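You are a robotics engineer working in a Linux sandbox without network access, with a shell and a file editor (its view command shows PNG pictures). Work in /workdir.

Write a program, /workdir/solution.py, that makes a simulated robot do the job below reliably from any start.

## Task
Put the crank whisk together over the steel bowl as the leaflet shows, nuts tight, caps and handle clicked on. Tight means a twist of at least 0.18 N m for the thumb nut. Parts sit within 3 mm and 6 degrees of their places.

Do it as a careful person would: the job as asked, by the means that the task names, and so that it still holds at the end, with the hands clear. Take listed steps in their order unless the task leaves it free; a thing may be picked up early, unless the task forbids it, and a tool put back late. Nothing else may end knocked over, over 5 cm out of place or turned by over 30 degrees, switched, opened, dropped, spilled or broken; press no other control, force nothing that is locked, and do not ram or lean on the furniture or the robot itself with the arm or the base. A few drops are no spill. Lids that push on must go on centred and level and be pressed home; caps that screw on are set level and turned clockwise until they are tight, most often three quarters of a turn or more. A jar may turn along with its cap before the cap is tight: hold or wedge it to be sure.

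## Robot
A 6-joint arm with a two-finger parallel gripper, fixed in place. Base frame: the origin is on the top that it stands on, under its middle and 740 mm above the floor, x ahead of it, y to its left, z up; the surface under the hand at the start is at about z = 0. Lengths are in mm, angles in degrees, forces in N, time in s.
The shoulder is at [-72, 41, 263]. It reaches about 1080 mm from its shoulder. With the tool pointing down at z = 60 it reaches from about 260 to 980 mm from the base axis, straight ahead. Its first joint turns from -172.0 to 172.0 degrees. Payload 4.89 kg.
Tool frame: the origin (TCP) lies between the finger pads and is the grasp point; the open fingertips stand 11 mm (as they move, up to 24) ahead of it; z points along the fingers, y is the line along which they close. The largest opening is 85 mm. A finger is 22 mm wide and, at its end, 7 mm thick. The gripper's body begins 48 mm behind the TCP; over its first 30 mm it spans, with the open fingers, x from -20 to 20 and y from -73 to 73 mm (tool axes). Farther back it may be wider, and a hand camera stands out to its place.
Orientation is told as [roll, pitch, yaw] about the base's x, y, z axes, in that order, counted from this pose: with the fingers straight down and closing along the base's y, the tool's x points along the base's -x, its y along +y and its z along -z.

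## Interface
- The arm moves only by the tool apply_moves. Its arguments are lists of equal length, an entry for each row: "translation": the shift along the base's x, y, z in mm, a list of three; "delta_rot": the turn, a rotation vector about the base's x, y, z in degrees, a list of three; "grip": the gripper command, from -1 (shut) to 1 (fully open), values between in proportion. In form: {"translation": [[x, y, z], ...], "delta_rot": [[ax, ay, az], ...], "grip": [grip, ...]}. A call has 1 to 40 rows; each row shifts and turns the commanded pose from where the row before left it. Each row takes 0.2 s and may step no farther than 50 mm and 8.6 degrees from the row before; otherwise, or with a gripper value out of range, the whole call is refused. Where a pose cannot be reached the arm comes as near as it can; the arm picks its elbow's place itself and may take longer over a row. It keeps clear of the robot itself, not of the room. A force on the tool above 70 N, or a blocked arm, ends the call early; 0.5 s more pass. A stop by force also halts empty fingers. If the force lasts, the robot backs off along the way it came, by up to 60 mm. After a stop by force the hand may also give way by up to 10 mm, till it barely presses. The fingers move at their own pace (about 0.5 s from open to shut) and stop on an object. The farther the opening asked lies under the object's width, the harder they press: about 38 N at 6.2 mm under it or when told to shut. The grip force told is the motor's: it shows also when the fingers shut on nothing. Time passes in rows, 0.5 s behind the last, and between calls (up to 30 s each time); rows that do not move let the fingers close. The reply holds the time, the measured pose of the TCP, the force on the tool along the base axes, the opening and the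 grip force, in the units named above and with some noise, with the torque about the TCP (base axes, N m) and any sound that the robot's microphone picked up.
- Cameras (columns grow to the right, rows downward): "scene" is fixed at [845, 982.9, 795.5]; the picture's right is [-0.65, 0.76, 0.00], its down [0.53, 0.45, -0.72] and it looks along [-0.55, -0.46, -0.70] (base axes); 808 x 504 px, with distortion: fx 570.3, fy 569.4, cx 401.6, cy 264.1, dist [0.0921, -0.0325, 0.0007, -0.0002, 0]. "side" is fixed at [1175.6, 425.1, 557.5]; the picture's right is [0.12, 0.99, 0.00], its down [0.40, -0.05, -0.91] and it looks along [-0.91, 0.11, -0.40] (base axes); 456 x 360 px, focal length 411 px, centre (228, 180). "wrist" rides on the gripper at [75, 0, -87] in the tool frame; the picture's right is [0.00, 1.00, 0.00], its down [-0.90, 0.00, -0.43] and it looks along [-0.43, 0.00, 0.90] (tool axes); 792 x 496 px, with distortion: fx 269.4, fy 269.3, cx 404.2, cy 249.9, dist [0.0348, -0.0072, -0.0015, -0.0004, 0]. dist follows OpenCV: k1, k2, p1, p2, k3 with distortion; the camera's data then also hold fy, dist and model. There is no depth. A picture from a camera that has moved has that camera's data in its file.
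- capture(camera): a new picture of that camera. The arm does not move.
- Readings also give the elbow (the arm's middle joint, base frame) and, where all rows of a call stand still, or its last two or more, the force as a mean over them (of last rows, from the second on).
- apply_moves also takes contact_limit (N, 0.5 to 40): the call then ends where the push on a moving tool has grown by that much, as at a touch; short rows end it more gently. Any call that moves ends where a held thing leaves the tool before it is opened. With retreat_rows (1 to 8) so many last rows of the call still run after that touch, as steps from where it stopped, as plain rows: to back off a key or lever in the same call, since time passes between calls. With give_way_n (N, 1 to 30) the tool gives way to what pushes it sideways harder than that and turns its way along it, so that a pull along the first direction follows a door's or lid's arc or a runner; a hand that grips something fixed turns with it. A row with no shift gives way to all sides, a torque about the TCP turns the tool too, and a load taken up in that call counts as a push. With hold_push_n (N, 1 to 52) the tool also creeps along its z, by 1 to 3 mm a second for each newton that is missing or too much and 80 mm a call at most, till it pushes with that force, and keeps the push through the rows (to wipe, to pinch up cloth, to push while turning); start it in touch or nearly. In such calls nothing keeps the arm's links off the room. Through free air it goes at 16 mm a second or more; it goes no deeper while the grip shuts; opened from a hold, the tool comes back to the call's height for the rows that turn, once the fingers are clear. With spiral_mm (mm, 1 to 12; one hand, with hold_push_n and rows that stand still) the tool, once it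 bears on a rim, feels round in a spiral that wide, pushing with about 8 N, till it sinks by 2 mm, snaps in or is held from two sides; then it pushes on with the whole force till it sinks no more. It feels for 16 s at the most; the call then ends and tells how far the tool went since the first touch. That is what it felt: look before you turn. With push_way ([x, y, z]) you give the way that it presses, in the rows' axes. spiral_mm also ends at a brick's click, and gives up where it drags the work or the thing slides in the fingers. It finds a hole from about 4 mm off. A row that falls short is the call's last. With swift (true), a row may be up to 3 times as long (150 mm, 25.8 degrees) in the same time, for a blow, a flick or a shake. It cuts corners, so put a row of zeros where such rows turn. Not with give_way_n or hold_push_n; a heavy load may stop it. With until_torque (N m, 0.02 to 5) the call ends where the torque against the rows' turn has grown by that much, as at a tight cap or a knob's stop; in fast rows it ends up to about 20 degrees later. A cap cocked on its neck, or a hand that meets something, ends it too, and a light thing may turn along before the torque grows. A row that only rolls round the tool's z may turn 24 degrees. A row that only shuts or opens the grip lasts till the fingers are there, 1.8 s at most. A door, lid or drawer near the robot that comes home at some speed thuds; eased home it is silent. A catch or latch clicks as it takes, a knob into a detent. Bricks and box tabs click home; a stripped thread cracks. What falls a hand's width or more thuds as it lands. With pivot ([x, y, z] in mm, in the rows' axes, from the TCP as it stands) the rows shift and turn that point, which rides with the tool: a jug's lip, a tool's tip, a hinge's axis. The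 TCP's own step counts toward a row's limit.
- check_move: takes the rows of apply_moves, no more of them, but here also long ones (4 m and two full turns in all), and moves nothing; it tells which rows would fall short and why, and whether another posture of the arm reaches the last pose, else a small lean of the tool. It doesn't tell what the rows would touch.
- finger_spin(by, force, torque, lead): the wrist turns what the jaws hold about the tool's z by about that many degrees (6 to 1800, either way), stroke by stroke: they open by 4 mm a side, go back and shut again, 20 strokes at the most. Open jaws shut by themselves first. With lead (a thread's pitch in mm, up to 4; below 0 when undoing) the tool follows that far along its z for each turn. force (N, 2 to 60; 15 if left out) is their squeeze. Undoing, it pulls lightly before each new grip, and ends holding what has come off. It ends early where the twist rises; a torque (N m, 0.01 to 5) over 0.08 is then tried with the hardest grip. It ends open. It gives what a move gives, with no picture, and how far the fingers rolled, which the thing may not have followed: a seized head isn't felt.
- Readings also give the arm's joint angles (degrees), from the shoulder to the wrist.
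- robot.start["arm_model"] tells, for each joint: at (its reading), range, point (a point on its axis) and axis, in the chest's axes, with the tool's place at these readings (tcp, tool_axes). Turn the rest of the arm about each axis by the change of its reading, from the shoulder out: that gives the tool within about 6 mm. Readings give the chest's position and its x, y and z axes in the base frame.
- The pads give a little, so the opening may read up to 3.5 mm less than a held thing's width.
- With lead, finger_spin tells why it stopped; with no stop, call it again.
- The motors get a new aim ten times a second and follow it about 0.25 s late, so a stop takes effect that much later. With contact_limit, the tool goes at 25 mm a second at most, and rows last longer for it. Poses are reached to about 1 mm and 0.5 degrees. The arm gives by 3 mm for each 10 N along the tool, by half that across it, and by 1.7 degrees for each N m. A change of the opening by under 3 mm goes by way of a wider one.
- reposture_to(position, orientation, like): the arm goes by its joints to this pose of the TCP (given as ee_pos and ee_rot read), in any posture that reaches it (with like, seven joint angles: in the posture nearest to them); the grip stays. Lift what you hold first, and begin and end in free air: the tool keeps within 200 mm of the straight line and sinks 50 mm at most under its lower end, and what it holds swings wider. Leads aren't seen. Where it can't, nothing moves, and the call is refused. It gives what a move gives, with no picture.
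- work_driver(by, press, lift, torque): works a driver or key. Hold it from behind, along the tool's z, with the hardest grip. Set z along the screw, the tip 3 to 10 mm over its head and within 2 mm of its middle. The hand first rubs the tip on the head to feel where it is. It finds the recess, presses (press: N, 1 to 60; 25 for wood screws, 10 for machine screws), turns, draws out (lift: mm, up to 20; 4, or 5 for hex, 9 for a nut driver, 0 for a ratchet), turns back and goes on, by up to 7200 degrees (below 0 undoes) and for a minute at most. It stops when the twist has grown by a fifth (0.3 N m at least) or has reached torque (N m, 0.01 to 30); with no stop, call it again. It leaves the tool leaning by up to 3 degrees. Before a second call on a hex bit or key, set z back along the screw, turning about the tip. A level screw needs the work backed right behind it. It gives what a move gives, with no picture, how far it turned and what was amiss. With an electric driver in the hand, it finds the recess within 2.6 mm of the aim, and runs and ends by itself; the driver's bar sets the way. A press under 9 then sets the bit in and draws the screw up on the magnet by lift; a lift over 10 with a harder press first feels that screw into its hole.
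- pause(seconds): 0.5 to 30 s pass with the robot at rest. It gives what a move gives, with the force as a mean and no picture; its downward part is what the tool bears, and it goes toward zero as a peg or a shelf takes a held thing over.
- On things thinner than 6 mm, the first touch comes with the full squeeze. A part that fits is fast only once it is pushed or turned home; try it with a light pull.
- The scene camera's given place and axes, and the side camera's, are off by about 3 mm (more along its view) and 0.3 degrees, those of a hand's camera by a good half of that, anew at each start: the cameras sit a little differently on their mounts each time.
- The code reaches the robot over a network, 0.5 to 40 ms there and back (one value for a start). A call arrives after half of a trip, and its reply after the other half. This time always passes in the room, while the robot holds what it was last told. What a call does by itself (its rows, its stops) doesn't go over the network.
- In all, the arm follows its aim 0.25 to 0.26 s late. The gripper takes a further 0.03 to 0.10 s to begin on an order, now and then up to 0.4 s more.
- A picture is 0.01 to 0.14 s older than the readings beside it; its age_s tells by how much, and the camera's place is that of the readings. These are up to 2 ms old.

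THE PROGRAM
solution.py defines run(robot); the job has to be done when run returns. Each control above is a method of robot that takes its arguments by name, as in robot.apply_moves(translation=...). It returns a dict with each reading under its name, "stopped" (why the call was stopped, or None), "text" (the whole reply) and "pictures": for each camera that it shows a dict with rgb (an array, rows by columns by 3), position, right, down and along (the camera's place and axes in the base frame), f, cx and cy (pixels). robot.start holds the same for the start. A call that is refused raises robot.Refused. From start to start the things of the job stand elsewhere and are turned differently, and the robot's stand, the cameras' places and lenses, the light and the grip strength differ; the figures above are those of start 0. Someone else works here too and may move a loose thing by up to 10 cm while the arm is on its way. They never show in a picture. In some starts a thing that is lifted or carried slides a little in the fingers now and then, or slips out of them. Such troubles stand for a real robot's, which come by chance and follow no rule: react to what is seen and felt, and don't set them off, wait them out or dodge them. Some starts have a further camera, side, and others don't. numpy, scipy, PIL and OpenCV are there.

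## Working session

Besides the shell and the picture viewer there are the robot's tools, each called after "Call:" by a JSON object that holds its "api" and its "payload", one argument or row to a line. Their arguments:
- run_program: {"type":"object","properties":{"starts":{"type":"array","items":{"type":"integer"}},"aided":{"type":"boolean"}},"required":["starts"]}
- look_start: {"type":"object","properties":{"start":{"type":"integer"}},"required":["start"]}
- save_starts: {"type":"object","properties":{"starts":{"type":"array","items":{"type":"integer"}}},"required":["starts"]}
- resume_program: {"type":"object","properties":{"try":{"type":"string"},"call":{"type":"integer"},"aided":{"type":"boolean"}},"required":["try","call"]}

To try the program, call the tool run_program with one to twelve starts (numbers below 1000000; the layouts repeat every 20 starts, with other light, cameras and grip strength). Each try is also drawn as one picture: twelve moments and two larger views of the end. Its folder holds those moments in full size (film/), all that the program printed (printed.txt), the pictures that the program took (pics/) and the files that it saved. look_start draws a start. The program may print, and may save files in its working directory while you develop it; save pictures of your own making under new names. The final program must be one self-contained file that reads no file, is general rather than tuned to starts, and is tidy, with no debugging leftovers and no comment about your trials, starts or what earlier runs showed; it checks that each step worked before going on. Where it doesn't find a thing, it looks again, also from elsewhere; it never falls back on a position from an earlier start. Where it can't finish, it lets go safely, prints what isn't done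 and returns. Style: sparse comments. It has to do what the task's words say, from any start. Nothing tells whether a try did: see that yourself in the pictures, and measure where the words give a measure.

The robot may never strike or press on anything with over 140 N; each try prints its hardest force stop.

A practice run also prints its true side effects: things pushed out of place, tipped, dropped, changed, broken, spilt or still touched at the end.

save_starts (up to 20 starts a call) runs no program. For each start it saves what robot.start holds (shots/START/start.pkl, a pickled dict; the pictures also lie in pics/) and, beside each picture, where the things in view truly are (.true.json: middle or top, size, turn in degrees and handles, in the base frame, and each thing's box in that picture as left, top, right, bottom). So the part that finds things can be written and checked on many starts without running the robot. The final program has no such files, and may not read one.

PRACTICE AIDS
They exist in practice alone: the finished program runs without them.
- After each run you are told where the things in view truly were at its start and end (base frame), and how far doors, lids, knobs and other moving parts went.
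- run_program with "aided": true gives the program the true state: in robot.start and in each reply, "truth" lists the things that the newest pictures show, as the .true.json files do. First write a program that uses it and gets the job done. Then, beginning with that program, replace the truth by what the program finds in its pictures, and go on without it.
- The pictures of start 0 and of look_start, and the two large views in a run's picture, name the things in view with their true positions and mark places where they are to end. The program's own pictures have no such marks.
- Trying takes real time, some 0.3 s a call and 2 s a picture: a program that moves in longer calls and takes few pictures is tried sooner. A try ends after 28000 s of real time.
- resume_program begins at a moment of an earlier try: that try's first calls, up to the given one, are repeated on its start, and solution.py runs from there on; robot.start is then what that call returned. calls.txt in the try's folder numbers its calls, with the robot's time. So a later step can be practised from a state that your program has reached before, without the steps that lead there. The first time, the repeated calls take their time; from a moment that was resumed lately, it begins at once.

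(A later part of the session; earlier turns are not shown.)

```bash
cd /workdir && cat src/a_geometry.py src/b_parts.py
```

```text
"""Assembles the crank whisk over the steel bowl, in the order of the leaflet. Millimetres and degrees."""
import collections
import functools
import itertools

import cv2
import numpy as np
from scipy import ndimage, sparse
from scipy.sparse.csgraph import dijkstra
from scipy.spatial.transform import Rotation

X, Y, Z = np.eye(3)
ZERO = np.zeros(3)
DOWN = np.diag([-1.0, 1.0, -1.0])


class Trouble(Exception):
    """A step did not go as meant."""


class Missing(Exception):
    """Something that the job needs is nowhere to be seen."""


# ---------------------------------------------------------------- geometry

def norm(v):
    return np.sqrt(np.einsum("...i,...i", v, v))


def cross(a, b):
    return np.array([a[1] * b[2] - a[2] * b[1], a[2] * b[0] - a[0] * b[2], a[0] * b[1] - a[1] * b[0]])


def unit(v):
    return v / np.maximum(norm(v), 1e-9)[..., None]


def turn(vector):
    return cv2.Rodrigues(np.radians(np.asarray(vector, float)))[0]


def turn_vector(matrix):
    return Rotation.from_matrix(matrix).as_rotvec(degrees=True)


def heading(angle):
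    return np.array([np.cos(np.radians(angle)), np.sin(np.radians(angle)), 0.0])


def bearing(v):
    return np.degrees(np.arctan2(v[1], v[0]))


def angle_between(a, b):
    return np.degrees(np.arccos(np.clip(a @ b, -1, 1)))


def wrap(angle, period=360):
    return (angle + period / 2) % period - period / 2


def flat(v):
    return v * (X + Y)


class Pose:
    def __init__(self, p=ZERO, R=np.eye(3)):
        self.p, self.R = np.array(p, float), np.array(R, float)

    def __matmul__(self, other):
        return Pose(self.out(other.p), self.R @ other.R)

    def inverse(self):
        return Pose(-self.p @ self.R, self.R.T)

    def out(self, points):
        return np.asarray(points) @ self.R.T + self.p

    def into(self, points):
        return (np.asarray(points) - self.p) @ self.R

    def shifted(self, by):
        return Pose(self.p + by, self.R)

    def nudged(self, twist):
        return Pose(self.p + twist[:3], turn(twist[3:]) @ self.R)

    def toward(self, other, share):
        return self.nudged(share * np.r_[other.p - self.p, turn_vector(other.R @ self.R.T)])

    @property
    def axis(self):
        return self.R[:, 2]

    @property
    def yaw(self):
        return bearing(self.R[:, 0])

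    @property
    def tilt(self):
        return angle_between(self.axis, Z)


def upright(p, yaw=0.0):
    return Pose(p, turn(yaw * Z))


def along(p, axis):
    x = unit(cross(Y if abs(axis[1]) < 0.9 else X, axis))
    return Pose(p, np.c_[x, cross(axis, x), axis])


def tool_pose(p, yaw, lean=0.0):
    """Fingers down, the camera behind as seen along yaw; lean tips the fingers forward."""
    return Pose(p, turn(yaw * Z) @ turn(-lean * Y) @ DOWN)


class Solid:
    """A box, or a cylinder along its z, given by its half sizes."""

    def __init__(self, pose, half, round_):
        self.pose, self.half, self.round = pose, np.array(half, float), round_

    def moved(self, pose):
        return Solid(pose @ self.pose, self.half, self.round)

    def hides(self, points, eye):
        o = self.pose.into(eye)
        d = self.pose.into(points) - o + 1e-9
        t = np.sort([(-self.half - o) / d, (self.half - o) / d], axis=0)
        enter, leave = t[0].max(-1), t[1].min(-1)
        if self.round:
            a, b = (d[..., :2] ** 2).sum(-1), d[..., :2] @ o[:2]
            root = np.sqrt(np.maximum(b * b - a * (o[:2] @ o[:2] - self.half[0] ** 2), 0))
            enter, leave = np.maximum(enter, (-b - root) / a), np.minimum(leave, (-b + root) / a)
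        return (enter < leave) & (enter < 1) & (leave > 0)

    def skin(self, gap):
        """Points over the surface, no farther apart than gap."""
        x, y, z = (np.linspace(-h, h, int(np.ceil(2 * h / gap)) + 1) for h in self.half)
        if self.round:
            r = self.half[0]
            rings = [(r, h) for h in z] + [(q, h) for q in np.arange(r - gap, 0, -gap) for h in z[[0, -1]]]
            points = np.vstack([q * circle(max(6, int(6.3 * q / gap) + 1)) + h * Z for q, h in rings])
        else:
            points = np.array(list(itertools.product(x, y, z)))
            points = points[(np.abs(points) > self.half - 1e-6).any(1)]
        return self.pose.out(points)


def circle(count):
    a = (np.arange(count) + 0.5) * 2 * np.pi / count
    return np.c_[np.cos(a), np.sin(a), np.zeros(count)]


def box(x, y, z):
    low, high = np.array([x, y, z], float).T
    return Solid(Pose((low + high) / 2), (high - low) / 2, False)


def rod(radius, z0, z1, x=0.0, y=0.0):
    return Solid(Pose([x, y, (z0 + z1) / 2]), [radius, radius, (z1 - z0) / 2], True)


class Obstacles:
    def __init__(self, solids):
        self.axes = np.float32([solid.pose.R.T for solid in solids]).reshape(-1, 3, 3)
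        self.centres = self.axes @ np.float32([solid.pose.p for solid in solids]).reshape(-1, 3, 1)
        self.halves = np.float32([solid.half for solid in solids]).reshape(-1, 3, 1)
        self.round = np.array([solid.round for solid in solids], bool)

    def distances(self, points, which=slice(None)):
        q, round_ = np.abs(self.axes[which] @ np.float32(points).T - self.centres[which]), self.round[which]
        q[round_, 0] = np.sqrt(q[round_, 0] ** 2 + q[round_, 1] ** 2)
        q[round_, 1] = -1e3
        q -= self.halves[which]
        return np.sqrt((np.maximum(q, 0) ** 2).sum(1)) + np.minimum(q.max(1), 0)

    def gap(self, points, radii=0.0, far=40.0):
        """The least distance of these balls from the solids, up to far."""
        middle = points[::max(len(points) // 16, 1)].mean(0)
        near = self.distances(middle[None])[:, 0] < (norm(points - middle) + radii).max() + far
        return float((self.distances(points, near) - radii).min(initial=far)) if near.any() else far


def hidden_by(solids, points, eye):
    hidden = np.zeros(np.shape(points)[:-1], bool)
    for solid in solids:
        hidden |= solid.hides(points, eye)
    return hidden


def rim(radius, z, face=1, x=0.0, y=0.0, hole=False):
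    """Edge samples of a circle: place, tangent and the normals of the two faces that meet there."""
    out = circle(int(np.clip(4 * radius, 24, 120)))
    return np.stack([radius * out + [x, y, z], np.cross(Z, out), face * Z + 0 * out, -out if hole else out], 1)


def ridge(a, b, first, second, gap=3.0):
    a, b = np.array(a, float), np.array(b, float)
    count = int(np.clip(norm(b - a) / gap, 4, 50))
    return np.array([[a + (b - a) * (i + 0.5) / count, unit(b - a), first, second] for i in range(count)])


def top_ridges(x, y, z):
    return np.vstack([ridge([x[0], v, z], [x[1], v, z], Z, s * Y) for v, s in zip(y, (-1, 1))]
                     + [ridge([u, y[0], z], [u, y[1], z], Z, s * X) for u, s in zip(x, (-1, 1))])


class Shape:
    """Solids for clearance and hiding; edges and the flanks of rods for fitting to pictures."""

    def __init__(self, solids, edges=(), flanks=(), cover=None):
        self.solids, self.flanks = solids, flanks
        self.cover = solids if cover is None else cover
        self.edges = np.vstack(edges) if len(edges) else np.zeros((0, 4, 3))

    def outline(self, eye, creases):
        """Places, tangents and outward directions of the edges seen from eye, in the shape's axes."""
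        place, tangent, first, second = self.edges.transpose(1, 0, 2)
        sight = unit(eye - place)
        a, b = (first * sight).sum(1), (second * sight).sum(1)
        keep = (a * b < 0) | (creases & (a > 0) & (b > 0))
        parts = [np.stack([place, tangent, unit(first + second)], 1)[keep]]
        for flank in self.flanks:
            offset, radius, half = flat(eye - flank.pose.p), flank.half[0], flank.half[2]
            if norm(offset) > 1.5 * radius:
                for side in (-1, 1):
                    out = heading(bearing(offset) + side * np.degrees(np.arccos(radius / norm(offset))))
                    count = max(3, int(half))
                    parts.append(np.array([[flank.pose.p + radius * out + h * Z, Z, out]
                                           for h in (np.arange(count) + 0.5) / count * 2 * half - half]))
        return np.vstack(parts).transpose(1, 0, 2)


# ---------------------------------------------------------------- the parts and the hand

POST, SPINDLE, TAB, CRANK_ARM = 128.0, 42.0, 64.0, 50.0


def turned(*sections, hole=0.0):
    """A round part from its sections: radius, bottom, top."""
    rods = [rod(*section) for section in sections]
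    edges = [rim(r, z, face) for r, low, high in sections for z, face in ((low, -1), (high, 1))]
    if hole:
        edges.append(rim(hole, sections[-1][2], hole=True))
    return Shape(rods, edges, rods)


def both(make):
    return [item for side in (-1, 1) for item in make(side)]


STAND_RODS = both(lambda s: [rod(11, 30, 93, s * POST), rod(4, 93, 158, s * POST)])
CRANK_SOLIDS = [rod(29, 0, 10), box((0, 56.5), (-7, 7), (37, 45)), rod(10.6, 10, 45), rod(3, 45, 63, CRANK_ARM)]
LEVER = Shape(CRANK_SOLIDS, [rim(2.8, 62.5, x=CRANK_ARM), *[
    edge for z, face in ((45, 1), (37, -1)) for edge in (
        np.roll(rim(6.8, z, face, CRANK_ARM), 7, 0)[:14],
        *both(lambda s: [ridge([10, 7 * s, z], [50, 7 * s, z], face * Z, s * Y, 1.5)]))]], CRANK_SOLIDS[3:])
RACK_ENDS = both(lambda s: [box((s * 119 - 5, s * 119 + 5), (-33, 33), (8, 104))])
SHEET = Pose(ZERO, turn(59.5 * X))
SHAPES = {
    "stand": Shape(
        [box((-155, 155), (-70, 70), (0, 18)), rod(63, 18, 23), *both(lambda s: [rod(15, 18, 30, s * POST)]), *STAND_RODS],
        [top_ridges((-154.5, 154.5), (-69.5, 69.5), 16.5), *both(lambda s: [rim(11, 93, x=s * POST)])], STAND_RODS),
    "ring": Shape([rod(56, 0, 11)], [rim(56, 11), rim(56, 0, -1), rim(44, 11, hole=True)], [rod(56, 0, 11)]),
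    "bowl": Shape([rod(44, 0, 12), rod(75, 12, 30), rod(88, 30, 55), rod(100, 55, 103)], [rim(101, 102)],
                  cover=[rod(62, 12, 30), rod(80, 30, 55), rod(88, 55, 80), rod(94, 80, 102)]),
    "spacer": turned((11, 0, 40), hole=4.5),
    "bridge": Shape(
        [box((-147, 147), (-29, 29), (0, 12)), box((-20, 20), (29, 84), (0, 12)), rod(9, 12, 16), rod(4, 16, 73)],
        [top_ridges((-147, 147), (-29, 29), 12), top_ridges((-20, 20), (28, 84), 12), rim(11.5, 12, y=TAB, hole=True),
         *both(lambda s: [rim(5, 12, x=s * POST, hole=True), rim(21.25, 12, x=s * SPINDLE, hole=True)])]),
    "nut": turned((14.7, 4, 16), hole=4.4),
    "whisk": Shape([rod(17.5, -99, -72), rod(11, -72, -55), rod(4.5, -55, -12), rod(20.5, -12, 0), rod(25, 0, 4), rod(4, 4, 32)],
                   [rim(25, 0, -1), rim(25, 4), rim(20.5, -8, -1), rim(16.5, -12, -1)],
                   [rod(25, 0, 4), rod(20.5, -8, 0), rod(2.6, -28, -12), rod(3.6, -39, -28), rod(3.7, 4, 22), rod(3, 22, 32)],
                   [rod(2.6, -39, -12), rod(16.5, -12, -8), rod(20.5, -8, 0), rod(25, 0, 4), rod(3, 4, 32)]),
    "gear": turned((14.3, 0, 10), (9, 10, 18), hole=4.1),
    "cap": turned((8, 0, 12.2)),
    "funnel": Shape([rod(11, 0, 26), rod(21, 26, 38), rod(29, 38, 63)], [rim(29, 63), rim(10.5, 0, -1)],
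                    [rod(29, 52, 63), rod(10.8, 2, 22)], [rod(10.5, 0, 28), rod(14, 28, 38), rod(20, 38, 51), rod(29, 51, 63)]),
    "crank": Shape(CRANK_SOLIDS, [rim(29, 10), rim(29, 0, -1), rim(10.6, 45), rim(4.5, 45, hole=True), LEVER.edges], CRANK_SOLIDS[2:]),
    "handle": turned((11, 0, 19), (11.7, 19, 33.5)),
    "blue cap": turned((10.5, 0, 14.2)),
    "rack": Shape([box((-124, 124), (-33, 33), (104, 112)), box((-124, 124), (-40, 40), (0, 8)), *RACK_ENDS],
                  [top_ridges((-124, 124), (-33, 33), 112), top_ridges((-124, 124), (-40, 40), 8)]),
    "leaflet": Shape([box((-218, 218), (0, 308), (-10, 8)).moved(SHEET), box((-218, 218), (0, 195), (0, 3))]),
}


class Thing:
    """A thing on the table, or on its host once it is built in."""

    def __init__(self, kind, pose, score=1.0):
        self.kind, self.shape, self.score = kind, SHAPES[kind], score
        self.host, self.seat, self.fell = None, pose, False

    @property
    def pose(self):
        return self.seat if self.host is None else self.host.pose @ self.seat

    @pose.setter
    def pose(self, pose):
        self.seat = pose if self.host is None else self.host.pose.inverse() @ pose

    def hand_over(self, host):
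        pose, self.host = self.pose, host
        self.pose = pose

    @property
    def skin(self):
        return self.pose.out(skin_of(self.kind))

    @property
    def solids(self):
        return [solid.moved(self.pose) for solid in self.shape.solids]

    @property
    def cover(self):
        return [solid.moved(self.pose) for solid in self.shape.cover]


@functools.lru_cache(maxsize=None)
def skin_of(kind):
    return np.vstack([solid.skin(5 if solid.half.max() < 35 else 14) for solid in SHAPES[kind].solids])


def tip_ahead(width):
    return np.sqrt(57.15 ** 2 - (width / 2 - 6) ** 2) - 32.85


def finger_solids(width):
    tip, half = tip_ahead(width), width / 2
    return both(lambda s: [box((-11, 11), sorted((s * half, s * (half + 8))), (tip - 9, tip)),
                           box((-11, 11), sorted((s * half, s * (half + 13))), (tip - 38, tip - 9))])


def knuckle_solids(width):
    tip, half = tip_ahead(width), width / 2
    return [box((-20, 20), (-63 - 0.14 * width, 63 + 0.14 * width), (-95, -52)),
            *both(lambda s: [box((-14, 14), sorted((s * half, s * (half + 23))), (tip - 46, tip - 35)),
                             box((-19.5, 19.5), sorted((s * 0.5 * half, s * (0.75 * half + 43))), (-52, tip - 44))])]


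HOUSING = [rod(39, -150, -88), box((-56, 70), (-17, 17), (-124, -90)), box((66, 100), (-17, 17), (-119, -84))]


@functools.lru_cache(maxsize=None)
def hand_skin(width):
    """Points on the fingers, and on the rest of the hand."""
    return (np.vstack([solid.skin(6) for solid in finger_solids(width)]),
            np.vstack([solid.skin(13) for solid in knuckle_solids(width) + HOUSING]))
```

```bash
cd /workdir && cat src/c_vision.py src/d_finding.py
```

```text
# ---------------------------------------------------------------- pictures

class View:
    """A picture with its camera; a hand camera's place follows from the tool's pose and the mount."""

    def __init__(self, picture, tool=None, width=0.0, mount=None):
        self.rgb = np.ascontiguousarray(picture["rgb"])
        self.focal = np.array([picture["f"], picture.get("fy", picture["f"])])
        self.centre = np.array([picture["cx"], picture["cy"]])
        self.dist = np.array(picture.get("dist", np.zeros(5)), float)
        self.fixed = Pose(picture["position"], np.c_[picture["right"], picture["down"], picture["along"]])
        self.tool, self.mount, self.width, self.labels = tool, mount, width, None

    @property
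    def hand(self):
        return [] if self.tool is None else [solid.moved(self.tool) for solid in finger_solids(self.width) + knuckle_solids(self.width)]

    @property
    def camera(self):
        return self.fixed if self.tool is None else self.tool @ self.mount

    def project(self, points, camera=None):
        c = (camera or self.camera).into(points)
        x, y = (np.clip(c[..., i] / np.maximum(c[..., 2], 1e-3), -1.9, 1.9) for i in (0, 1))
        k1, k2, p1, p2 = self.dist[:4]
        r2 = x * x + y * y
        gain = 1 + k1 * r2 + k2 * r2 * r2
        return self.centre + self.focal * np.stack([x * gain + 2 * p1 * x * y + p2 * (r2 + 2 * x * x),
                                                    y * gain + p1 * (r2 + 2 * y * y) + 2 * p2 * x * y], -1)

    def rays(self, pixels):
        pixels = np.asarray(pixels, float)
        plain = cv2.undistortPoints(((pixels - self.centre) / self.focal).reshape(-1, 1, 2), np.eye(3), self.dist)
        return unit(np.c_[plain[:, 0], np.ones(len(plain))] @ self.camera.R.T).reshape(*pixels.shape[:-1], 3)

    def at_height(self, pixels, z):
        rays, eye = self.rays(pixels), self.camera.p
        return eye + rays * ((z - eye[2]) / np.minimum(rays[..., 2], -1e-3))[..., None]

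    def shows(self, points, solids=(), border=3):
        uv = self.project(points)
        inside = ((uv > border) & (uv < np.array(self.rgb.shape[1::-1]) - 1 - border)).all(-1)
        return inside & ~hidden_by([*self.hand, *solids], points, self.camera.p)

    def contrast(self):
        """Brightness and two stretched colour differences."""
        mix = np.array([[0.3, 0.5, 0.2], [1.0, -1.0, 0.0], [0.3, 0.3, -0.6]], np.float32)
        return cv2.transform(self.rgb.astype(np.float32), mix)


def sample(image, pixels):
    grid = np.asarray(pixels, np.float32).reshape(-1, 2)
    padded = np.pad(grid, ((0, -len(grid) % 512), (0, 0))).reshape(-1, 512, 2)
    if not len(grid):
        return np.zeros((*np.shape(pixels)[:-1], *image.shape[2:]), np.float32)
    values = cv2.remap(image, padded, None, cv2.INTER_LINEAR, borderMode=cv2.BORDER_REPLICATE)
    return values.reshape(-1, *image.shape[2:])[:len(grid)].reshape(*np.shape(pixels)[:-1], *image.shape[2:])


class Trace:
    """A shape's outline in one view, with the picture's edge strength across each of its samples."""
    STEP = 0.5

    def __init__(self, view, shape, pose, solids, reach, creases=False):
        place, tangent, out = shape.outline(pose.into(view.camera.p), creases)
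        own = [solid.moved(pose) for solid in shape.cover]
        seen = view.shows(pose.out(place + 0.8 * out), [*own, *solids])
        self.view, self.place, self.share = view, place[seen], seen.mean() if len(seen) else 0.0
        points = pose.out(self.place)
        self.pixel = view.project(points)
        ahead = unit(view.project(points + 0.1 * tangent[seen] @ pose.R.T) - self.pixel)
        normal = ahead[:, ::-1] * [1, -1]
        outward = view.project(points + 0.1 * out[seen] @ pose.R.T) - self.pixel
        self.normal = normal * np.where((normal * outward).sum(1) < 0, -1, 1)[:, None]
        self.offsets = np.arange(-reach - 1, reach + 1.01, self.STEP)
        across = self.pixel[:, None] + self.offsets[:, None] * self.normal[:, None]
        image = view.contrast()
        profile = sum(sample(image, across + s * ahead[:, None]) for s in (-1, 0, 1)) / 3
        self.strength = norm(ndimage.gaussian_filter1d(profile, 1.3, axis=1, order=1, mode="nearest")) / self.STEP

    def shift(self, pose, camera=None):
        """How far the samples lie outside their first places, in pixels, at another pose."""
        return ((self.view.project(pose.out(self.place), camera) - self.pixel) * self.normal).sum(-1)

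    def slopes(self, pose, ways):
        return 20 * np.array([self.shift(pose.nudged(0.05 * way)) for way in ways]).T

    def score(self, shifts):
        index = np.clip(np.rint((shifts - self.offsets[0]) / self.STEP).astype(int), 0, len(self.offsets) - 1)
        s = self.strength[np.arange(len(self.place)), index]
        return (s / (s + 8)).sum(-1)

    def nearest_edges(self, spread):
        """The offset of the likeliest edge at each sample, and its weight."""
        s = self.strength
        peak = (s[:, 1:-1] >= s[:, :-2]) & (s[:, 1:-1] > s[:, 2:])
        worth = peak * np.sqrt(s[:, 1:-1]) * np.exp(-0.5 * (self.offsets[1:-1] / spread) ** 2)
        rows, best = np.arange(len(s)), worth.argmax(1) + 1
        a, b, c = s[rows, best - 1], s[rows, best], s[rows, best + 1]
        fine = np.clip(0.5 * (a - c) / np.minimum(a - 2 * b + c, -1e-6), -1, 1)
        return self.offsets[best] + fine * self.STEP, peak.any(1) * b ** 2 / (b ** 2 + 16)


def robust_step(jacobian, offsets, weights, scale, prior, gone=0.0):
    step = np.zeros(jacobian.shape[1])
    for width in (4 * scale, 2 * scale, scale, scale):
        w = weights / (1 + ((offsets - jacobian @ step) / width) ** 2) ** 2
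        step = np.linalg.solve(jacobian.T @ (w[:, None] * jacobian) + np.diag(prior), jacobian.T @ (w * offsets) - prior * gone)
    return step


SLIDE = np.eye(6)[:2]
SLIDE_TURN = np.eye(6)[[0, 1, 5]]
TURN = np.eye(6)[[5]]
SHIFT = np.eye(6)[:3]
FREE = np.eye(6)


def slides(*directions):
    return np.c_[np.array(directions), np.zeros((len(directions), 3))]


def swings(*axes, lever=ZERO):
    """Turns about a pivot from which the shape's origin lies at lever."""
    return np.c_[np.radians(np.cross(axes, lever)), axes]


def fit(shape, pose, views, ways, solids=(), search=0.0, creases=False, doubt=10.0):
    """Moves a shape along the given twists, by about doubt at most, till its outline lies on the pictures' edges.

    The first two twists are searched over a wider range. Returns the pose and the share of the outline that is matched."""
    def traces(reach):
        found = [Trace(view, shape, pose, solids, reach, creases) for view in views]
        found = [trace for trace in found if len(trace.place)]
        return found, [trace.slopes(pose, ways) for trace in found]

    if search:
        nearest = min(norm(view.camera.p - pose.p) for view in views)
        pitch = nearest / views[0].focal[0]
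        found, slopes = traces(np.ceil(1.5 * search / pitch) + 2)
        steps = np.linspace(-search, search, 2 * int(min(np.ceil(search / pitch), 16)) + 1)
        grid = np.array(list(itertools.product(steps, repeat=len(ways[:2]))))
        grid = grid[norm(grid) <= search + 1e-6]
        if found:
            worth = sum(trace.score(grid @ slope[:, :2].T) for trace, slope in zip(found, slopes))
            worth *= 1 - 0.08 * (norm(grid) / search) ** 2
            pose = pose.nudged(grid[worth.argmax()] @ ways[:2])
    matched, gone = 0.0, np.zeros(len(ways))
    for spread in (3.0, 2.0, 1.2, 1.0):
        found, slopes = traces(np.ceil(2 * spread))
        if sum(len(trace.place) for trace in found) < 12:
            return pose, 0.0
        offsets, weights = np.hstack([trace.nearest_edges(spread) for trace in found])
        jacobian = np.c_[np.vstack(slopes), np.ones(len(offsets))]
        prior = len(offsets) * np.r_[0.006 / np.square(doubt) * np.ones(len(ways)), 0.02]
        step = robust_step(jacobian, offsets, weights, 0.5 * spread, prior, np.r_[gone, 0])
        pose, gone = pose.nudged(step[:-1] @ ways), gone + step[:-1]
        matched = np.mean(weights * (np.abs(offsets - jacobian @ step) < 0.8))
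    return pose, matched


def calibrate(mount, views, things):
    """Finds how the hand camera sits on the tool from several views of upright things; changes mount and their poses."""
    for spread in (4.0, 3.0, 2.0, 1.2, 1.0, 1.0):
        blocks, edges = [], []
        for index, thing in enumerate(things):
            others = [solid for other in things if other is not thing for solid in other.cover]
            for trace in (Trace(view, thing.shape, thing.pose, others, np.ceil(2 * spread)) for view in views):
                if len(trace.place):
                    block = np.zeros((len(trace.place), 6 + 4 * len(things)))
                    block[:, :6] = 20 * np.array([trace.shift(thing.pose, trace.view.tool @ mount.nudged(0.05 * way)) for way in FREE]).T
                    block[:, 6 + 4 * index:10 + 4 * index] = np.c_[trace.slopes(thing.pose, SLIDE_TURN), np.ones(len(block))]
                    blocks.append(block)
                    edges.append(trace.nearest_edges(spread))
        step = robust_step(np.vstack(blocks), *np.hstack(edges), 0.5 * spread, np.r_[0.1, 0.1, 0.1, 5, 5, 5, [0.02, 0.02, 0.02, 5] * len(things)])
        better = mount.nudged(step[:6])
        mount.p, mount.R = better.p, better.R
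        for thing, own in zip(things, step[6:].reshape(-1, 4)):
            thing.pose = thing.pose.nudged(own[:3] @ SLIDE_TURN)


# ---------------------------------------------------------------- finding things by their colours

UNSEEN, WOOD, BEECH, TEAL, BLUE, RED, ORANGE, YELLOW, PALE, DARK, OTHER = range(11)


def tints(rgb):
    r, g, b = np.log(cv2.GaussianBlur(rgb.astype(np.float32), (0, 0), 0.6) + 6).transpose(2, 0, 1)
    return np.dstack([r - g, b - g, g])


def table_tint(views, middle):
    """The table's colour as this camera renders it."""
    points = middle + sheet_of((-300, 300), (-300, 300), 0, 13)
    seen = np.vstack([sample(tints(view.rgb), view.project(points[view.shows(points)])) for view in views])
    warmth = seen[:, 0] - seen[:, 1]
    return np.median(seen[warmth >= np.percentile(warmth, 45)], axis=0) * np.float32([1, 1, 0])


def label_colours(view, tint):
    """Gives each pixel of the view a colour name, judged against the table's colour and brightness."""
    a, b, light = (tints(view.rgb) - tint).transpose(2, 0, 1)
    wood = (np.abs(a) < 0.055) & (np.abs(b + 0.01) < 0.09)

    def spread(image):
        small = cv2.resize(image.astype(np.float32), None, fx=0.125, fy=0.125, interpolation=cv2.INTER_AREA)
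        return cv2.GaussianBlur(small, (0, 0), 4) + 0.02 * cv2.GaussianBlur(small, (0, 0), 25)

    shade = light - cv2.resize((spread(light * wood) + 1e-5 * np.median(light)) / (spread(wood) + 1e-5), light.shape[::-1])
    tests = {BLUE: (b > 0.48) & (a < -0.25), TEAL: a < -0.45, RED: (a > 0.6) & (b > -0.12), ORANGE: a > 0.32, YELLOW: b < -0.42,
             DARK: (shade < -0.5) & (b > 0.06), PALE: (b > 0.09) & (a < -0.04), BEECH: (a > 0.065) & (b < -0.06), WOOD: wood}
    view.labels = np.select(list(tests.values()), list(tests), OTHER).astype(np.uint8)
    height, width = light.shape
    pixels = np.dstack(np.meshgrid(np.arange(1.5, width, 4), np.arange(1.5, height, 4)))
    hand = hidden_by(view.hand, view.camera.p + 400 * view.rays(pixels), view.camera.p).astype(np.uint8)
    view.labels[cv2.resize(cv2.dilate(hand, np.ones((3, 3))), (width, height)) > 0] = UNSEEN
    return view


def sheet_of(x, y, z, gap):
    return np.array([[u, v, z] for u in np.linspace(*x, int(np.ptp(x) / gap) + 2) for v in np.linspace(*y, int(np.ptp(y) / gap) + 2)])


def frame_of(x, y, z):
    points = sheet_of((-x, x), (-y, y), z, 30)
    return points[(np.abs(points[:, :2]) > [x - 1, y - 1]).any(1)]


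def hoops(*sizes):
    return np.vstack([radius * circle(int(np.clip(radius, 3, 16))) + z * Z for radius, z in sizes])


def spins(step, period=360):
    return [upright(ZERO, yaw) for yaw in np.arange(0, period, step)]


LYING = 85
TILTS = {"spacer": (0, 90), "nut": (0, 90, 180), "gear": (0, 90, 127, 180), "cap": (0, 90, 180), "handle": (0, 90, 180),
         "blue cap": (0, 90, 180), "funnel": (0, 71, 180)}


def whisk_height(tilt):
    """How high the flange of a whisk is whose wires rest on the table."""
    return 81.5 * np.cos(np.radians(tilt)) + 17.5


def whisk_rests():
    return [upright(112 * Z)] + [along(whisk_height(tilt) * Z, turn(tilt * heading(yaw)) @ Z)
                                 for tilt, step in ((LYING, 9), (80, 12), (55, 24), (18, 45)) for yaw in range(0, 360, step)]


def resting(kind, tilt, yaw):
    """A part on the level with its middle over the origin, tilted toward yaw."""
    pose = Pose(ZERO, turn(yaw * Z) @ turn(tilt * Y))
    points = pose.out(skin_of(kind))
    return pose.shifted((whisk_height(tilt) if kind == "whisk" else -points[:, 2].min()) * Z - flat(points.mean(0)))


@functools.lru_cache(maxsize=None)
def tumbles(kind):
    """The ways in which a part may come to rest after a fall."""
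    if kind not in TILTS:
        return LOOKS[kind].rests
    return [resting(kind, tilt, yaw) for tilt in TILTS[kind] for yaw in (range(0, 360, 24) if tilt % 180 else [0])]


class Looks:
    """A thing's colours, points in it that show them, points round it that do not, and the ways it may rest."""

    def __init__(self, colours, inner, outer, rests=(Pose(),), stride=1):
        self.colours = tuple(float(colours.get(label, 0)) for label in range(OTHER + 1))
        self.inner, self.outer, self.rests, self.stride = np.vstack(inner), np.vstack(outer), rests, stride


GREY, BLACK, PRINT = {PALE: 1, DARK: 1}, {DARK: 1, PALE: 0.3}, {label: 1 for label in range(TEAL, OTHER + 1)}
LOOKS = {
    "stand": Looks({TEAL: 1}, [frame_of(147, 62, 18)], [frame_of(166, 81, 18)], spins(3, 180), 2),
    "rack": Looks({BEECH: 1}, [frame_of(117, 27, 108), frame_of(117, 33, 6)], [frame_of(135, 44, 108), frame_of(135, 51, 6)],
                  spins(4, 180), 2),
    "bowl": Looks(GREY, [hoops((92, 102), (50, 102), (60, 30))], [hoops((108, 102), (115, 102), (95, 0))], stride=2),
    "bridge": Looks({PALE: 1}, [frame_of(140, 24, 12), sheet_of((-15, 15), (38, 78), 12, 18)],
                    [frame_of(157, 39, 12), sheet_of((-42, 42), (-8, 8), 6, 90), sheet_of((-30, 30), (55, 75), 12, 70)],
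                    spins(4), 2),
    "leaflet": Looks(PRINT, [SHEET.out(frame_of(204, 70, 0) + 76 * Y)], [SHEET.out(frame_of(222, 70, 0) + 76 * Y)[[*range(6), *range(-6, 0)]],
                                                                         np.outer(np.linspace(-200, 200, 15), X) - 10 * Y],
                     [upright(ZERO, side + yaw) for side in range(0, 360, 90) for yaw in (-4, -2, 0, 2, 4)], 2),
    "funnel": Looks({ORANGE: 1, RED: 0.7}, [hoops((23, 60), (22, 54), (12, 42))], [hoops((36, 60), (36, 54))], [Pose(84 * Z)]),
    "ring": Looks({RED: 1}, [hoops((50, 6))], [hoops((34, 6), (66, 6))]),
    "crank": Looks({RED: 1}, [hoops((22, 6)), [[0, 0, 24]], sheet_of((16, 52), (-3, 3), 42, 8)],
                   [hoops((37, 6)), sheet_of((36, 56), (-14, 14), 42, 30)], spins(10)),
    "whisk": Looks({PALE: 1, DARK: 0.8}, [hoops((21, 2), (10, -8), (3, -60), (6, -78)), np.outer([*range(8, 30, 5), *range(-50, -15, 3)], Z)],
                   [radius * circle(8) + z * Z for radius, z in ((26, 32), (38, 0), (26, -36), (30, -76))], whisk_rests()),
    "spacer": Looks(BLACK, [hoops((7, 6), (7, 18), (7, 36))], [hoops((18, 18), (18, 36))]),
    "nut": Looks({PALE: 1, DARK: 0.5}, [hoops((11, 12), (10, 6))], [hoops((21, 12))]),
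    "gear": Looks({YELLOW: 1}, [hoops((10, 6), (7, 12))], [hoops((21, 6))]),
    "cap": Looks(BLACK, [hoops((4.5, 6), (4.5, 12))], [hoops((14, 12))]),
    "handle": Looks({BEECH: 1}, [hoops((7, 6), (7, 18), (7, 30))], [hoops((18, 18), (18, 30))]),
    "blue cap": Looks({BLUE: 1}, [hoops((6, 6), (6, 12))], [hoops((17, 12))]),
}


def likeness(thing, views, solids):
    """The share of a thing's inner points that show its colours, or None if it is out of sight."""
    looks = LOOKS[thing.kind]
    points = thing.pose.out(looks.inner)
    pixels = [view.project(points[view.shows(points, solids)]).round().astype(int) for view in views]
    shown = np.concatenate([view.labels[uv[:, 1], uv[:, 0]] for view, uv in zip(views, pixels)])
    shown = shown[shown != UNSEEN]
    return np.mean(np.array(looks.colours)[shown] > 0) if len(shown) >= 0.4 * len(points) else None


def apart(thing, obstacles):
    """Whether a thing can be where it seems to be, with these obstacles round it."""
    points = thing.pose.out(LOOKS[thing.kind].inner)
    return obstacles.gap(points.mean(0)[None]) > 1 and (thing.kind != "whisk" or thing.pose.tilt < 8 or obstacles.gap(points) > -4)


def silhouette(view, solids):
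    mask = np.zeros(view.labels.shape, np.uint8)
    for solid in solids:
        points = solid.skin(max(solid.half[:2].max() / 2, 5))
        points = points[view.camera.into(points)[:, 2] > 20]
        if len(points) > 2:
            cv2.fillConvexPoly(mask, cv2.convexHull(view.project(points).round().astype(np.int32)), 1)
    return cv2.dilate(mask, np.ones((5, 5))) > 0


class Search:
    """Gathers the colours of several views on level slices of the space over a rectangle of the table."""
    PITCH, LAYER, MARGIN = 3.0, 6, 96

    def __init__(self, views, frame, half, known=()):
        self.views, self.labels = views, [view.labels.copy() for view in views]
        self.size = 8 * np.ceil(np.array(half) / self.PITCH / 4).astype(int)
        self.frame = frame @ Pose(np.r_[-(self.size - 1) / 2 * self.PITCH, 0])
        self.known, self.slices, self.sums = [], {}, {}
        for view, labels in zip(views, self.labels):
            labels[silhouette(view, [MOUNT_PLATE, BASE_COLUMN]) & (labels != WOOD) & (labels != RED)] = UNSEEN
        for thing in known:
            self.explain(thing)

    def explain(self, thing):
        """Takes the pixels that a known thing accounts for out of the evidence."""
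        own = (np.array(LOOKS[thing.kind].colours) > 0) | (np.arange(OTHER + 1) == OTHER)
        for view, labels in zip(self.views, self.labels):
            mask = silhouette(view, thing.solids)
            labels[mask] *= ~own[labels[mask]]
        self.known.append(thing)
        self.sums = {}

    def evidence(self, colours, layer):
        """For each cell of a slice: the least and the most that the views leave for the share of these colours."""
        if layer not in self.slices:
            x, y = np.meshgrid(*[np.arange(1.5, count, 4) * self.PITCH for count in self.size])
            points = self.frame.out(np.dstack([x, y, np.full(x.shape, layer * self.LAYER)]))
            self.slices[layer] = [np.float32([*view.project(points).transpose(2, 0, 1), view.focal[0] / norm(points - view.camera.p)])
                                  for view in self.views]
        if (colours, layer) not in self.sums:
            tables = np.pad(np.float32([colours, np.arange(OTHER + 1) > 0]), ((0, 0), (0, 255 - OTHER)))
            total = np.zeros((2, *self.size[::-1]), np.float32)
            for coarse, labels in zip(self.slices[layer], self.labels):
                u, v, weight = (cv2.resize(layer_map, tuple(self.size)) for layer_map in coarse)
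                shown = cv2.remap(labels, u, v, cv2.INTER_NEAREST)
                total += [weight * cv2.LUT(shown, table) for table in tables]
            self.sums[colours, layer] = [np.pad((total[0] + 0.08 * doubt) / (total[1] + 0.08), self.MARGIN, constant_values=doubt)
                                         for doubt in (0.0, 0.5)]
        return self.sums[colours, layer]

    def mean(self, looks, points, which):
        cells = np.rint(points[points[:, 2] > -3] / [self.PITCH, self.PITCH, self.LAYER]).astype(int) + [self.MARGIN, self.MARGIN, 0]
        return sum(self.evidence(looks.colours, k)[which][j:j + self.size[1]:looks.stride, i:i + self.size[0]:looks.stride]
                   for i, j, k in cells) / len(cells)

    def candidates(self, kind, rests, most, least=0.2):
        """The places that look most like this kind of thing, best first."""
        looks, self.sums = LOOKS[kind], {}
        scores = np.array([np.int16(1000 * (self.mean(looks, rest.out(looks.inner), 0) - self.mean(looks, rest.out(looks.outer), 1)))
                           for rest in rests])
        taken, found = Obstacles([solid for thing in self.known for solid in thing.cover]), []
        reach = int(max(norm(looks.inner[:, :2]).max(), 15) / self.PITCH / looks.stride) + 1
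        for _ in range(8 * most):
            k, j, i = np.unravel_index(scores.argmax(), scores.shape)
            if scores[k, j, i] < 1000 * least or len(found) == most:
                break
            thing = Thing(kind, self.frame @ rests[k].shifted(self.PITCH * looks.stride * np.array([i, j, 0])), scores[k, j, i] / 1000)
            if apart(thing, taken):
                found.append(thing)
            similar = [kind in TILTS or rest.axis @ rests[k].axis > 0.85 for rest in rests]
            scores[similar, max(j - reach, 0):j + reach + 1, max(i - reach, 0):i + reach + 1] = 0
        return found

    def wood(self, layer):
        share = self.evidence(tuple(float(label == WOOD) for label in range(OTHER + 1)), layer)[0]
        return share[self.MARGIN:-self.MARGIN, self.MARGIN:-self.MARGIN]

    def cluttered(self):
        """Whether something is there that no known thing accounts for."""
        share = self.evidence(tuple(float(label > WOOD) for label in range(OTHER + 1)), 1)[0]
        return cv2.erode(share, np.ones((4, 4))).max() > 0.75

    def doubtful(self):
        """Places that are not seen to be bare table."""
        cells = np.argwhere(cv2.blur(self.wood(1), (3, 3))[12:-12, 12:-12] < 0.5)[:, ::-1] + 12
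        cells = np.unique(cells // 8, axis=0) * 8 + 3.5
        return self.frame.out(np.c_[cells * self.PITCH, np.full(len(cells), 10)])

    def table(self):
        """The middle and the half sizes of the table top."""
        mask = cv2.morphologyEx((self.wood(0) > 0.55).astype(np.uint8), cv2.MORPH_OPEN, np.ones((9, 9)))
        _, patches, stats, _ = cv2.connectedComponentsWithStats(cv2.dilate(mask, np.ones((51, 51))))
        cells = np.argwhere(mask & (patches == 1 + stats[1:, cv2.CC_STAT_AREA].argmax()))[:, ::-1]
        middle, size, angle = cv2.minAreaRect(np.float32(cells * self.PITCH))
        return self.frame @ upright([*middle, 0], angle), np.array(size) / 2
```

```bash
cd /workdir && cat src/e_arm.py src/f_room.py
```

```text
# ---------------------------------------------------------------- the arm

SHOULDER = np.array([60.0, 0.0, 263.0])
UPPER_ARM, FOREARM, WRIST_ASIDE, WRIST_AHEAD, HAND_LENGTH = 425.0, 392.0, 134.0, 100.0, 242.0
JOINT_RANGE = np.array([[-168, 168], [-90, 110], [12, 161], [-60, 268], [18, 162], [-171, 171]])
MOUNT_PLATE = box((-115, 160), (-215, 135), (0, 100))
BASE_COLUMN = rod(78, 100, 335, SHOULDER[0])
POLE = rod(35, 100, 1200, -85, -170)


def leeway(q):
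    return np.minimum(q - JOINT_RANGE[:, 0], JOINT_RANGE[:, 1] - q).min()


def posture(tool, slack=0.0):
    """The joint angles for a pose of the tool, elbow up, or None if it is out of range."""
    wrist = tool.p - HAND_LENGTH * tool.axis - SHOULDER
    if np.hypot(*wrist[:2]) < WRIST_ASIDE + 15:
        return None
    swing = bearing(wrist) - np.degrees(np.arcsin(WRIST_ASIDE / np.hypot(*wrist[:2])))
    out, left = heading(swing), heading(swing + 90)
    ahead = unit(cross(tool.axis, left))
    x, z = (wrist - WRIST_AHEAD * ahead) @ np.c_[out, Z]
    bend = np.arccos(np.clip((x * x + z * z - UPPER_ARM ** 2 - FOREARM ** 2) / (2 * UPPER_ARM * FOREARM), -1, 1))
    lift = np.arctan2(x, z) - np.arctan2(FOREARM * np.sin(bend), UPPER_ARM + FOREARM * np.cos(bend))
    q = np.degrees([np.radians(swing), lift, bend, lift + bend - np.arctan2(-ahead[2], ahead @ out), np.arccos(tool.axis @ left),
                    np.arctan2(tool.R[:, 0] @ cross(ahead, tool.axis), -tool.R[:, 0] @ ahead)])
    return q if leeway(q) >= -slack else None


def skeleton(q):
    """The tool's pose at these joint angles, and balls (x, y, z, radius) along the upper arm, forearm and wrist."""
    out, left = heading(q[0]), heading(q[0] + 90)
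    pitch = q[1] + q[2] - q[3]
    upper, fore, ahead, down = (out * np.sin(a) + Z * np.cos(a) for a in np.radians([q[1], q[1] + q[2], pitch + 90, pitch + 180]))
    elbow = SHOULDER + UPPER_ARM * upper
    end = elbow + FOREARM * fore
    wrist = end + WRIST_ASIDE * left + WRIST_AHEAD * ahead
    axis = left * np.cos(np.radians(q[4])) + down * np.sin(np.radians(q[4]))
    x = turn(q[5] * axis) @ -ahead

    def balls(a, b, count, radius):
        return np.append(a, radius) + np.outer(np.arange(count) / (count - 1), np.append(b - a, 0))

    return (Pose(wrist + HAND_LENGTH * axis, np.c_[x, cross(axis, x), axis]),
            balls(SHOULDER + 138 * left, elbow + 138 * left, 9, 58), balls(elbow + 7 * left, end + 7 * left, 10, 50),
            np.vstack([balls(end - 10 * left, end + WRIST_ASIDE * left, 4, 50), balls(wrist - 115 * ahead, wrist, 4, 48),
                       balls(wrist - 20 * axis, wrist + 90 * axis, 4, 46)]))


def line(a, b, gap=15.0):
    count = int(max(norm(b.p - a.p) / gap, norm(turn_vector(b.R @ a.R.T)) / 8)) + 1
    return [a.toward(b, (i + 1) / count) for i in range(count)]


class Arm:
    """Turns poses into rows and keeps track of the commanded pose."""

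    def __init__(self, robot):
        self.robot, self.reply = robot, robot.start
        self.aim, self.opening, self.heard, self.held, self.lost = self.tool, self.width, "", None, None

    @property
    def tool(self):
        return Pose(self.reply["ee_pos"], Rotation.from_euler("xyz", self.reply["ee_rot"], degrees=True).as_matrix() @ DOWN)

    pose = tool

    @property
    def width(self):
        return float(np.clip(self.reply["grip_width"], 0, 85))

    def rows(self, poses):
        """The rows through these poses, rounded as the robot takes them, and where they end."""
        shifts, turns, at = [], [], self.aim
        for pose in poses:
            shifts.append((pose.p - at.p).round(1))
            turns.append(turn_vector(pose.R @ at.R.T).round(2))
            at = at.nudged(np.r_[shifts[-1], turns[-1]])
        grip = float(np.clip(self.opening / 42.5 - 1, -1, 1))
        return dict(translation=np.array(shifts).tolist(), delta_rot=np.array(turns).tolist(), grip=[grip] * len(poses)), at

    def take(self, reply, aim=None):
        self.reply = reply
        self.heard += reply["text"]
        note(reply)  #D
        self.aim = self.tool if aim is None or reply["stopped"] or norm(aim.p - self.tool.p) > 12 else aim
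        if self.held is not None and (self.width < 0.6 or "left the tool" in (reply["stopped"] or "")):
            self.lost = self.let_go(None)
            raise Trouble(f"the {self.lost.kind} slipped out of the fingers")
        return reply

    def let_go(self, host):
        thing, self.held = self.held, None
        thing.hand_over(host)
        return thing

    def send(self, poses, **options):
        rows, end = self.rows(poses)
        return self.take(self.robot.apply_moves(**rows, **options), None if "hold_push_n" in options else end)

    def reaches(self, poses):
        picks = np.unique(np.linspace(0, len(poses) - 1, 40).round().astype(int))
        try:
            verdict = self.robot.check_move(**self.rows([poses[i] for i in picks])[0])
            if verdict.get("would fall short"): log("   short:", verdict["text"][:200])  #D
            return not verdict.get("would fall short")
        except self.robot.Refused:
            return True

    def follow(self, poses, step, **options):
        """Goes through the poses, easing in and out, at step mm a row (one number, or one for each pose)."""
        steps, poses = np.broadcast_to(step, len(poses)), [self.aim, *poses]
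        marks = np.cumsum([0] + [max(norm(b.p - a.p) / step, norm(turn_vector(b.R @ a.R.T)) / np.clip(step / 3, 2, 8), 1e-6)
                                 for a, b, step in zip(poses, poses[1:], steps)])
        ramp = 2 if steps.max() > 6 else 0
        count = int(np.ceil(marks[-1])) + ramp
        pace = np.minimum(np.minimum(np.arange(count) + 0.5, count - np.arange(count) - 0.5) / max(ramp, 0.5), 1)
        places = np.minimum(np.interp(np.cumsum(pace) / pace.sum() * marks[-1], marks, np.arange(len(poses))), len(poses) - 1.000001)
        rows = [poses[int(place)].toward(poses[int(place) + 1], place % 1) for place in places]
        for first in range(0, count, 40):
            batch = rows[first:first + 40]
            stopped = self.send(batch, **options)["stopped"]
            if stopped or norm(self.tool.p - batch[-1].p) > 12 or angle_between(self.tool.axis, batch[-1].axis) > 3:
                raise Trouble(f"the arm stopped on its way ({stopped or 'it fell short'})")

    def feel(self, goal, limit, step=4.0):
        """Goes straight to a pose unless something is in the way; tells whether it got there."""
        return not self.send(line(self.aim, goal, step)[:40], contact_limit=limit)["stopped"] and norm(self.tool.p - goal.p) < 5

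    def settle(self, goal, within=0.5):
        """Corrects the pose till the measured one is over the goal, or the tool bears on something."""
        for attempt in range(10):
            error = self.tool.p - goal.p
            there = norm(error[:2]) < within and abs(error[2]) < 2 * within + 0.3 and norm(turn_vector(self.tool.R @ goal.R.T)) < 0.4
            if there or norm(np.array(self.reply["force"])) > 7:
                return
            drift = self.tool.p - self.aim.p
            self.aim = Pose(self.aim.p + np.where(np.abs(drift) > 1.3, 0.8, 0.35) * drift, self.tool.R)
            if not self.feel(goal.shifted(0.2 * heading(137 * attempt)), 10, 3):
                return

    def grip(self, opening):
        self.opening = opening
        return self.send([self.aim])

    def press(self, force, rows=5, **options):
        return self.send([self.aim] * rows, hold_push_n=force, push_way=[0, 0, -1], **options)

    def ease(self):
        """Takes the push off the tool."""
        self.follow([self.aim.shifted(0.2 * np.clip(self.reply["force"][2], 0.5, 30) * Z)], 2)
        self.aim = self.tool


# ---------------------------------------------------------------- keeping clear

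def with_margin(gap, margin):
    """A gap less its margin, most of which may be given up where there is no other way."""
    return max(gap - margin, gap / margin - 0.25) if gap > 0 else gap - margin


class Clearance:
    """Tells how far the arm, the hand and its load stay from the table, the robot and the given solids."""
    BODY, POST = Obstacles([BASE_COLUMN, POLE]), Obstacles([POLE])

    def __init__(self, solids, width, load=None):
        self.obstacles = Obstacles([MOUNT_PLATE, *solids])
        self.fingers, self.hand = hand_skin(round(width))
        self.load = load

    def of_hand(self, tool):
        fingers, hand = tool.out(self.fingers), tool.out(self.hand)
        if fingers[:, 2].min() < 0.7:
            return -1.0
        gap = min(self.obstacles.gap(fingers) - 1, with_margin(self.obstacles.gap(hand), 4), hand[:, 2].min() - 4)
        if self.load is not None:
            load = tool.out(self.load)
            gap = min(gap, self.obstacles.gap(load) - 2, load[:, 2].min() - 2)
        return gap

    def of_arm(self, q):
        tool, upper, fore, wrist = skeleton(q)
        balls = np.vstack([upper[2:], fore, wrist])
        hand = np.vstack([tool.out(self.hand[::5]), *([] if self.load is None else [tool.out(self.load[::5])])])
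        outer = np.vstack([np.c_[hand, np.zeros(len(hand))], wrist])
        inner = np.vstack([upper, fore[:5]])
        own = (norm(outer[:, None, :3] - inner[:, :3]) - outer[:, None, 3] - inner[:, 3]).min()
        return min(with_margin(self.obstacles.gap(balls[:, :3], balls[:, 3]), 8), (balls[:, 2] - balls[:, 3]).min() - 8, own,
                   self.BODY.gap(outer[:, :3], outer[:, 3]), self.POST.gap(balls[3:, :3], balls[3:, 3]))

    def strain(self, poses):
        """How tight a short way is; infinite where it is blocked or out of reach."""
        total, last = 0.0, None
        for tool in poses:
            q = posture(tool)
            if q is None or (last is not None and np.abs(q - last).max() > 45):
                return np.inf
            gap, last = min(self.of_hand(tool), self.of_arm(q)), q
            if gap < 0:
                return np.inf
            total += 12 / (gap + 1) + 4 / (leeway(q) + 3)
        return total / len(poses)

    def gap(self, tool):
        q = posture(tool, 30)
        return -99.0 if q is None else min(self.of_hand(tool), self.of_arm(q), 10 * leeway(q))

    def lowest(self, tool):
        return min(tool.out(points)[:, 2].min() for points in (self.fingers, self.hand, self.load) if points is not None)


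class Lattice:
    """Poses round the joints' straight way from start to goal: shifted to the sides, and to several heights."""
    ASIDE, LEVELS = np.arange(-200, 201, 50.0), np.array([70, 105, 140, 175, 210, 250, 290, 340, 400])

    def __init__(self, clearance, start, goal):
        first, last = posture(start, np.inf), posture(goal, np.inf)
        count = int(np.abs((last - first) * [2, 2, 1.5, 1, 1, 0.7]).max() / 7) + 2
        self.clearance, self.spine = clearance, [start, *(skeleton(q)[0] for q in np.linspace(first, last, count + 1)[1:-1]), goal]
        lows = np.array([clearance.lowest(tool) for tool in self.spine])
        self.levels = np.unique([*self.LEVELS[np.abs(self.LEVELS[:, None] - lows[[0, -1]]).min(1) > 12], *lows[[0, -1]]])
        chord = flat(goal.p - start.p)
        aside = unit(cross(Z, chord) if norm(chord) > 60 else flat(goal.p - SHOULDER))
        ground = np.array([tool.p - low * Z for tool, low in zip(self.spine, lows)])[:, None] + self.ASIDE[:, None] * aside
        self.places = ground[:, :, None] + self.levels[:, None] * Z
        self.nodes = np.arange(self.places[..., 0].size).reshape(self.places.shape[:3])
        self.ends = [self.nodes[i, len(self.ASIDE) // 2, np.searchsorted(self.levels, lows[i])] for i in (0, -1)]

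    def pose(self, node):
        index = np.unravel_index(node, self.nodes.shape)
        return Pose(self.places[index], self.spine[index[0]].R)

    def links(self):
        """The nodes at both ends of each link, and its length, in which turning counts too."""
        padded = np.pad(self.nodes, 1, constant_values=-1)
        pairs = np.hstack([[self.nodes.ravel(), np.roll(padded, shift, (0, 1, 2))[1:-1, 1:-1, 1:-1].ravel()]
                           for shift in itertools.product((0, -1), (-1, 0, 1), (-1, 0, 1)) if any(shift)])
        a, b = pairs[:, pairs[1] >= 0]
        turned_by = np.cumsum([0] + [norm(turn_vector(u.R @ v.R.T)) for u, v in zip(self.spine, self.spine[1:])])
        spots = np.c_[self.places.reshape(-1, 3), np.repeat(3 * turned_by, self.nodes[0].size)]
        return a, b, norm(spots[b] - spots[a]) + 1

    def way(self, tolls):
        """The cheapest clear way with the gap before each of its poses, or None; gaps are worked out only where needed."""
        (a, b, lengths), (start, goal) = self.links(), self.ends
        gaps = np.full(self.nodes.size, np.nan)
        gaps[start] = self.clearance.gap(self.pose(start))
        least, guesses, narrows = min(gaps[start] - 0.5, 0), np.full(self.nodes.size, 99.0), np.full(len(a), np.nan)

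        def price(gap):
            return np.where(gap < least, np.inf, (np.maximum(25 - gap, 0) / 5) ** 3)

        for _ in range(200):
            gap = np.where(np.isnan(gaps), guesses, gaps)
            rates = tolls.ravel() + price(gap)
            weights = lengths * (1 + (rates[a] + rates[b]) / 2 + price(np.nan_to_num(narrows, nan=99.0)))
            cost, before = dijkstra(sparse.csr_matrix((weights, (a, b)), 2 * gaps.shape), indices=start, return_predecessors=True)
            if cost[goal] == np.inf:
                return None
            path = [goal]
            while path[0] != start:
                path.insert(0, before[path[0]])
            fresh = [node for node in path if np.isnan(gaps[node])]
            for node in fresh:
                gaps[node] = self.clearance.gap(self.pose(node))
                if gaps[node] < 20 and self.clearance.of_hand(self.pose(node)) <= gaps[node]:
                    below = slice(node - node % len(self.levels), node)
                    guesses[below] = np.minimum(guesses[below], max(gaps[node], 1))
            if fresh:
                continue
            used = [np.flatnonzero((a == u) & (b == v))[0] for u, v in zip(path, path[1:])]
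            unsure = [i for i in used if np.isnan(narrows[i]) and gaps[a[i]] + gaps[b[i]] < lengths[i] + 10]
            for i in unsure:
                narrows[i] = min(map(self.clearance.gap, line(self.pose(a[i]), self.pose(b[i]), 10)))
            if all(narrows[i] > min(gaps[a[i]], gaps[b[i]], 25) - 3 and narrows[i] >= least for i in unsure):
                return [self.pose(node) for node in path[1:]], np.fmin(np.minimum(gaps[a], gaps[b]), narrows)[used]
        return None
```

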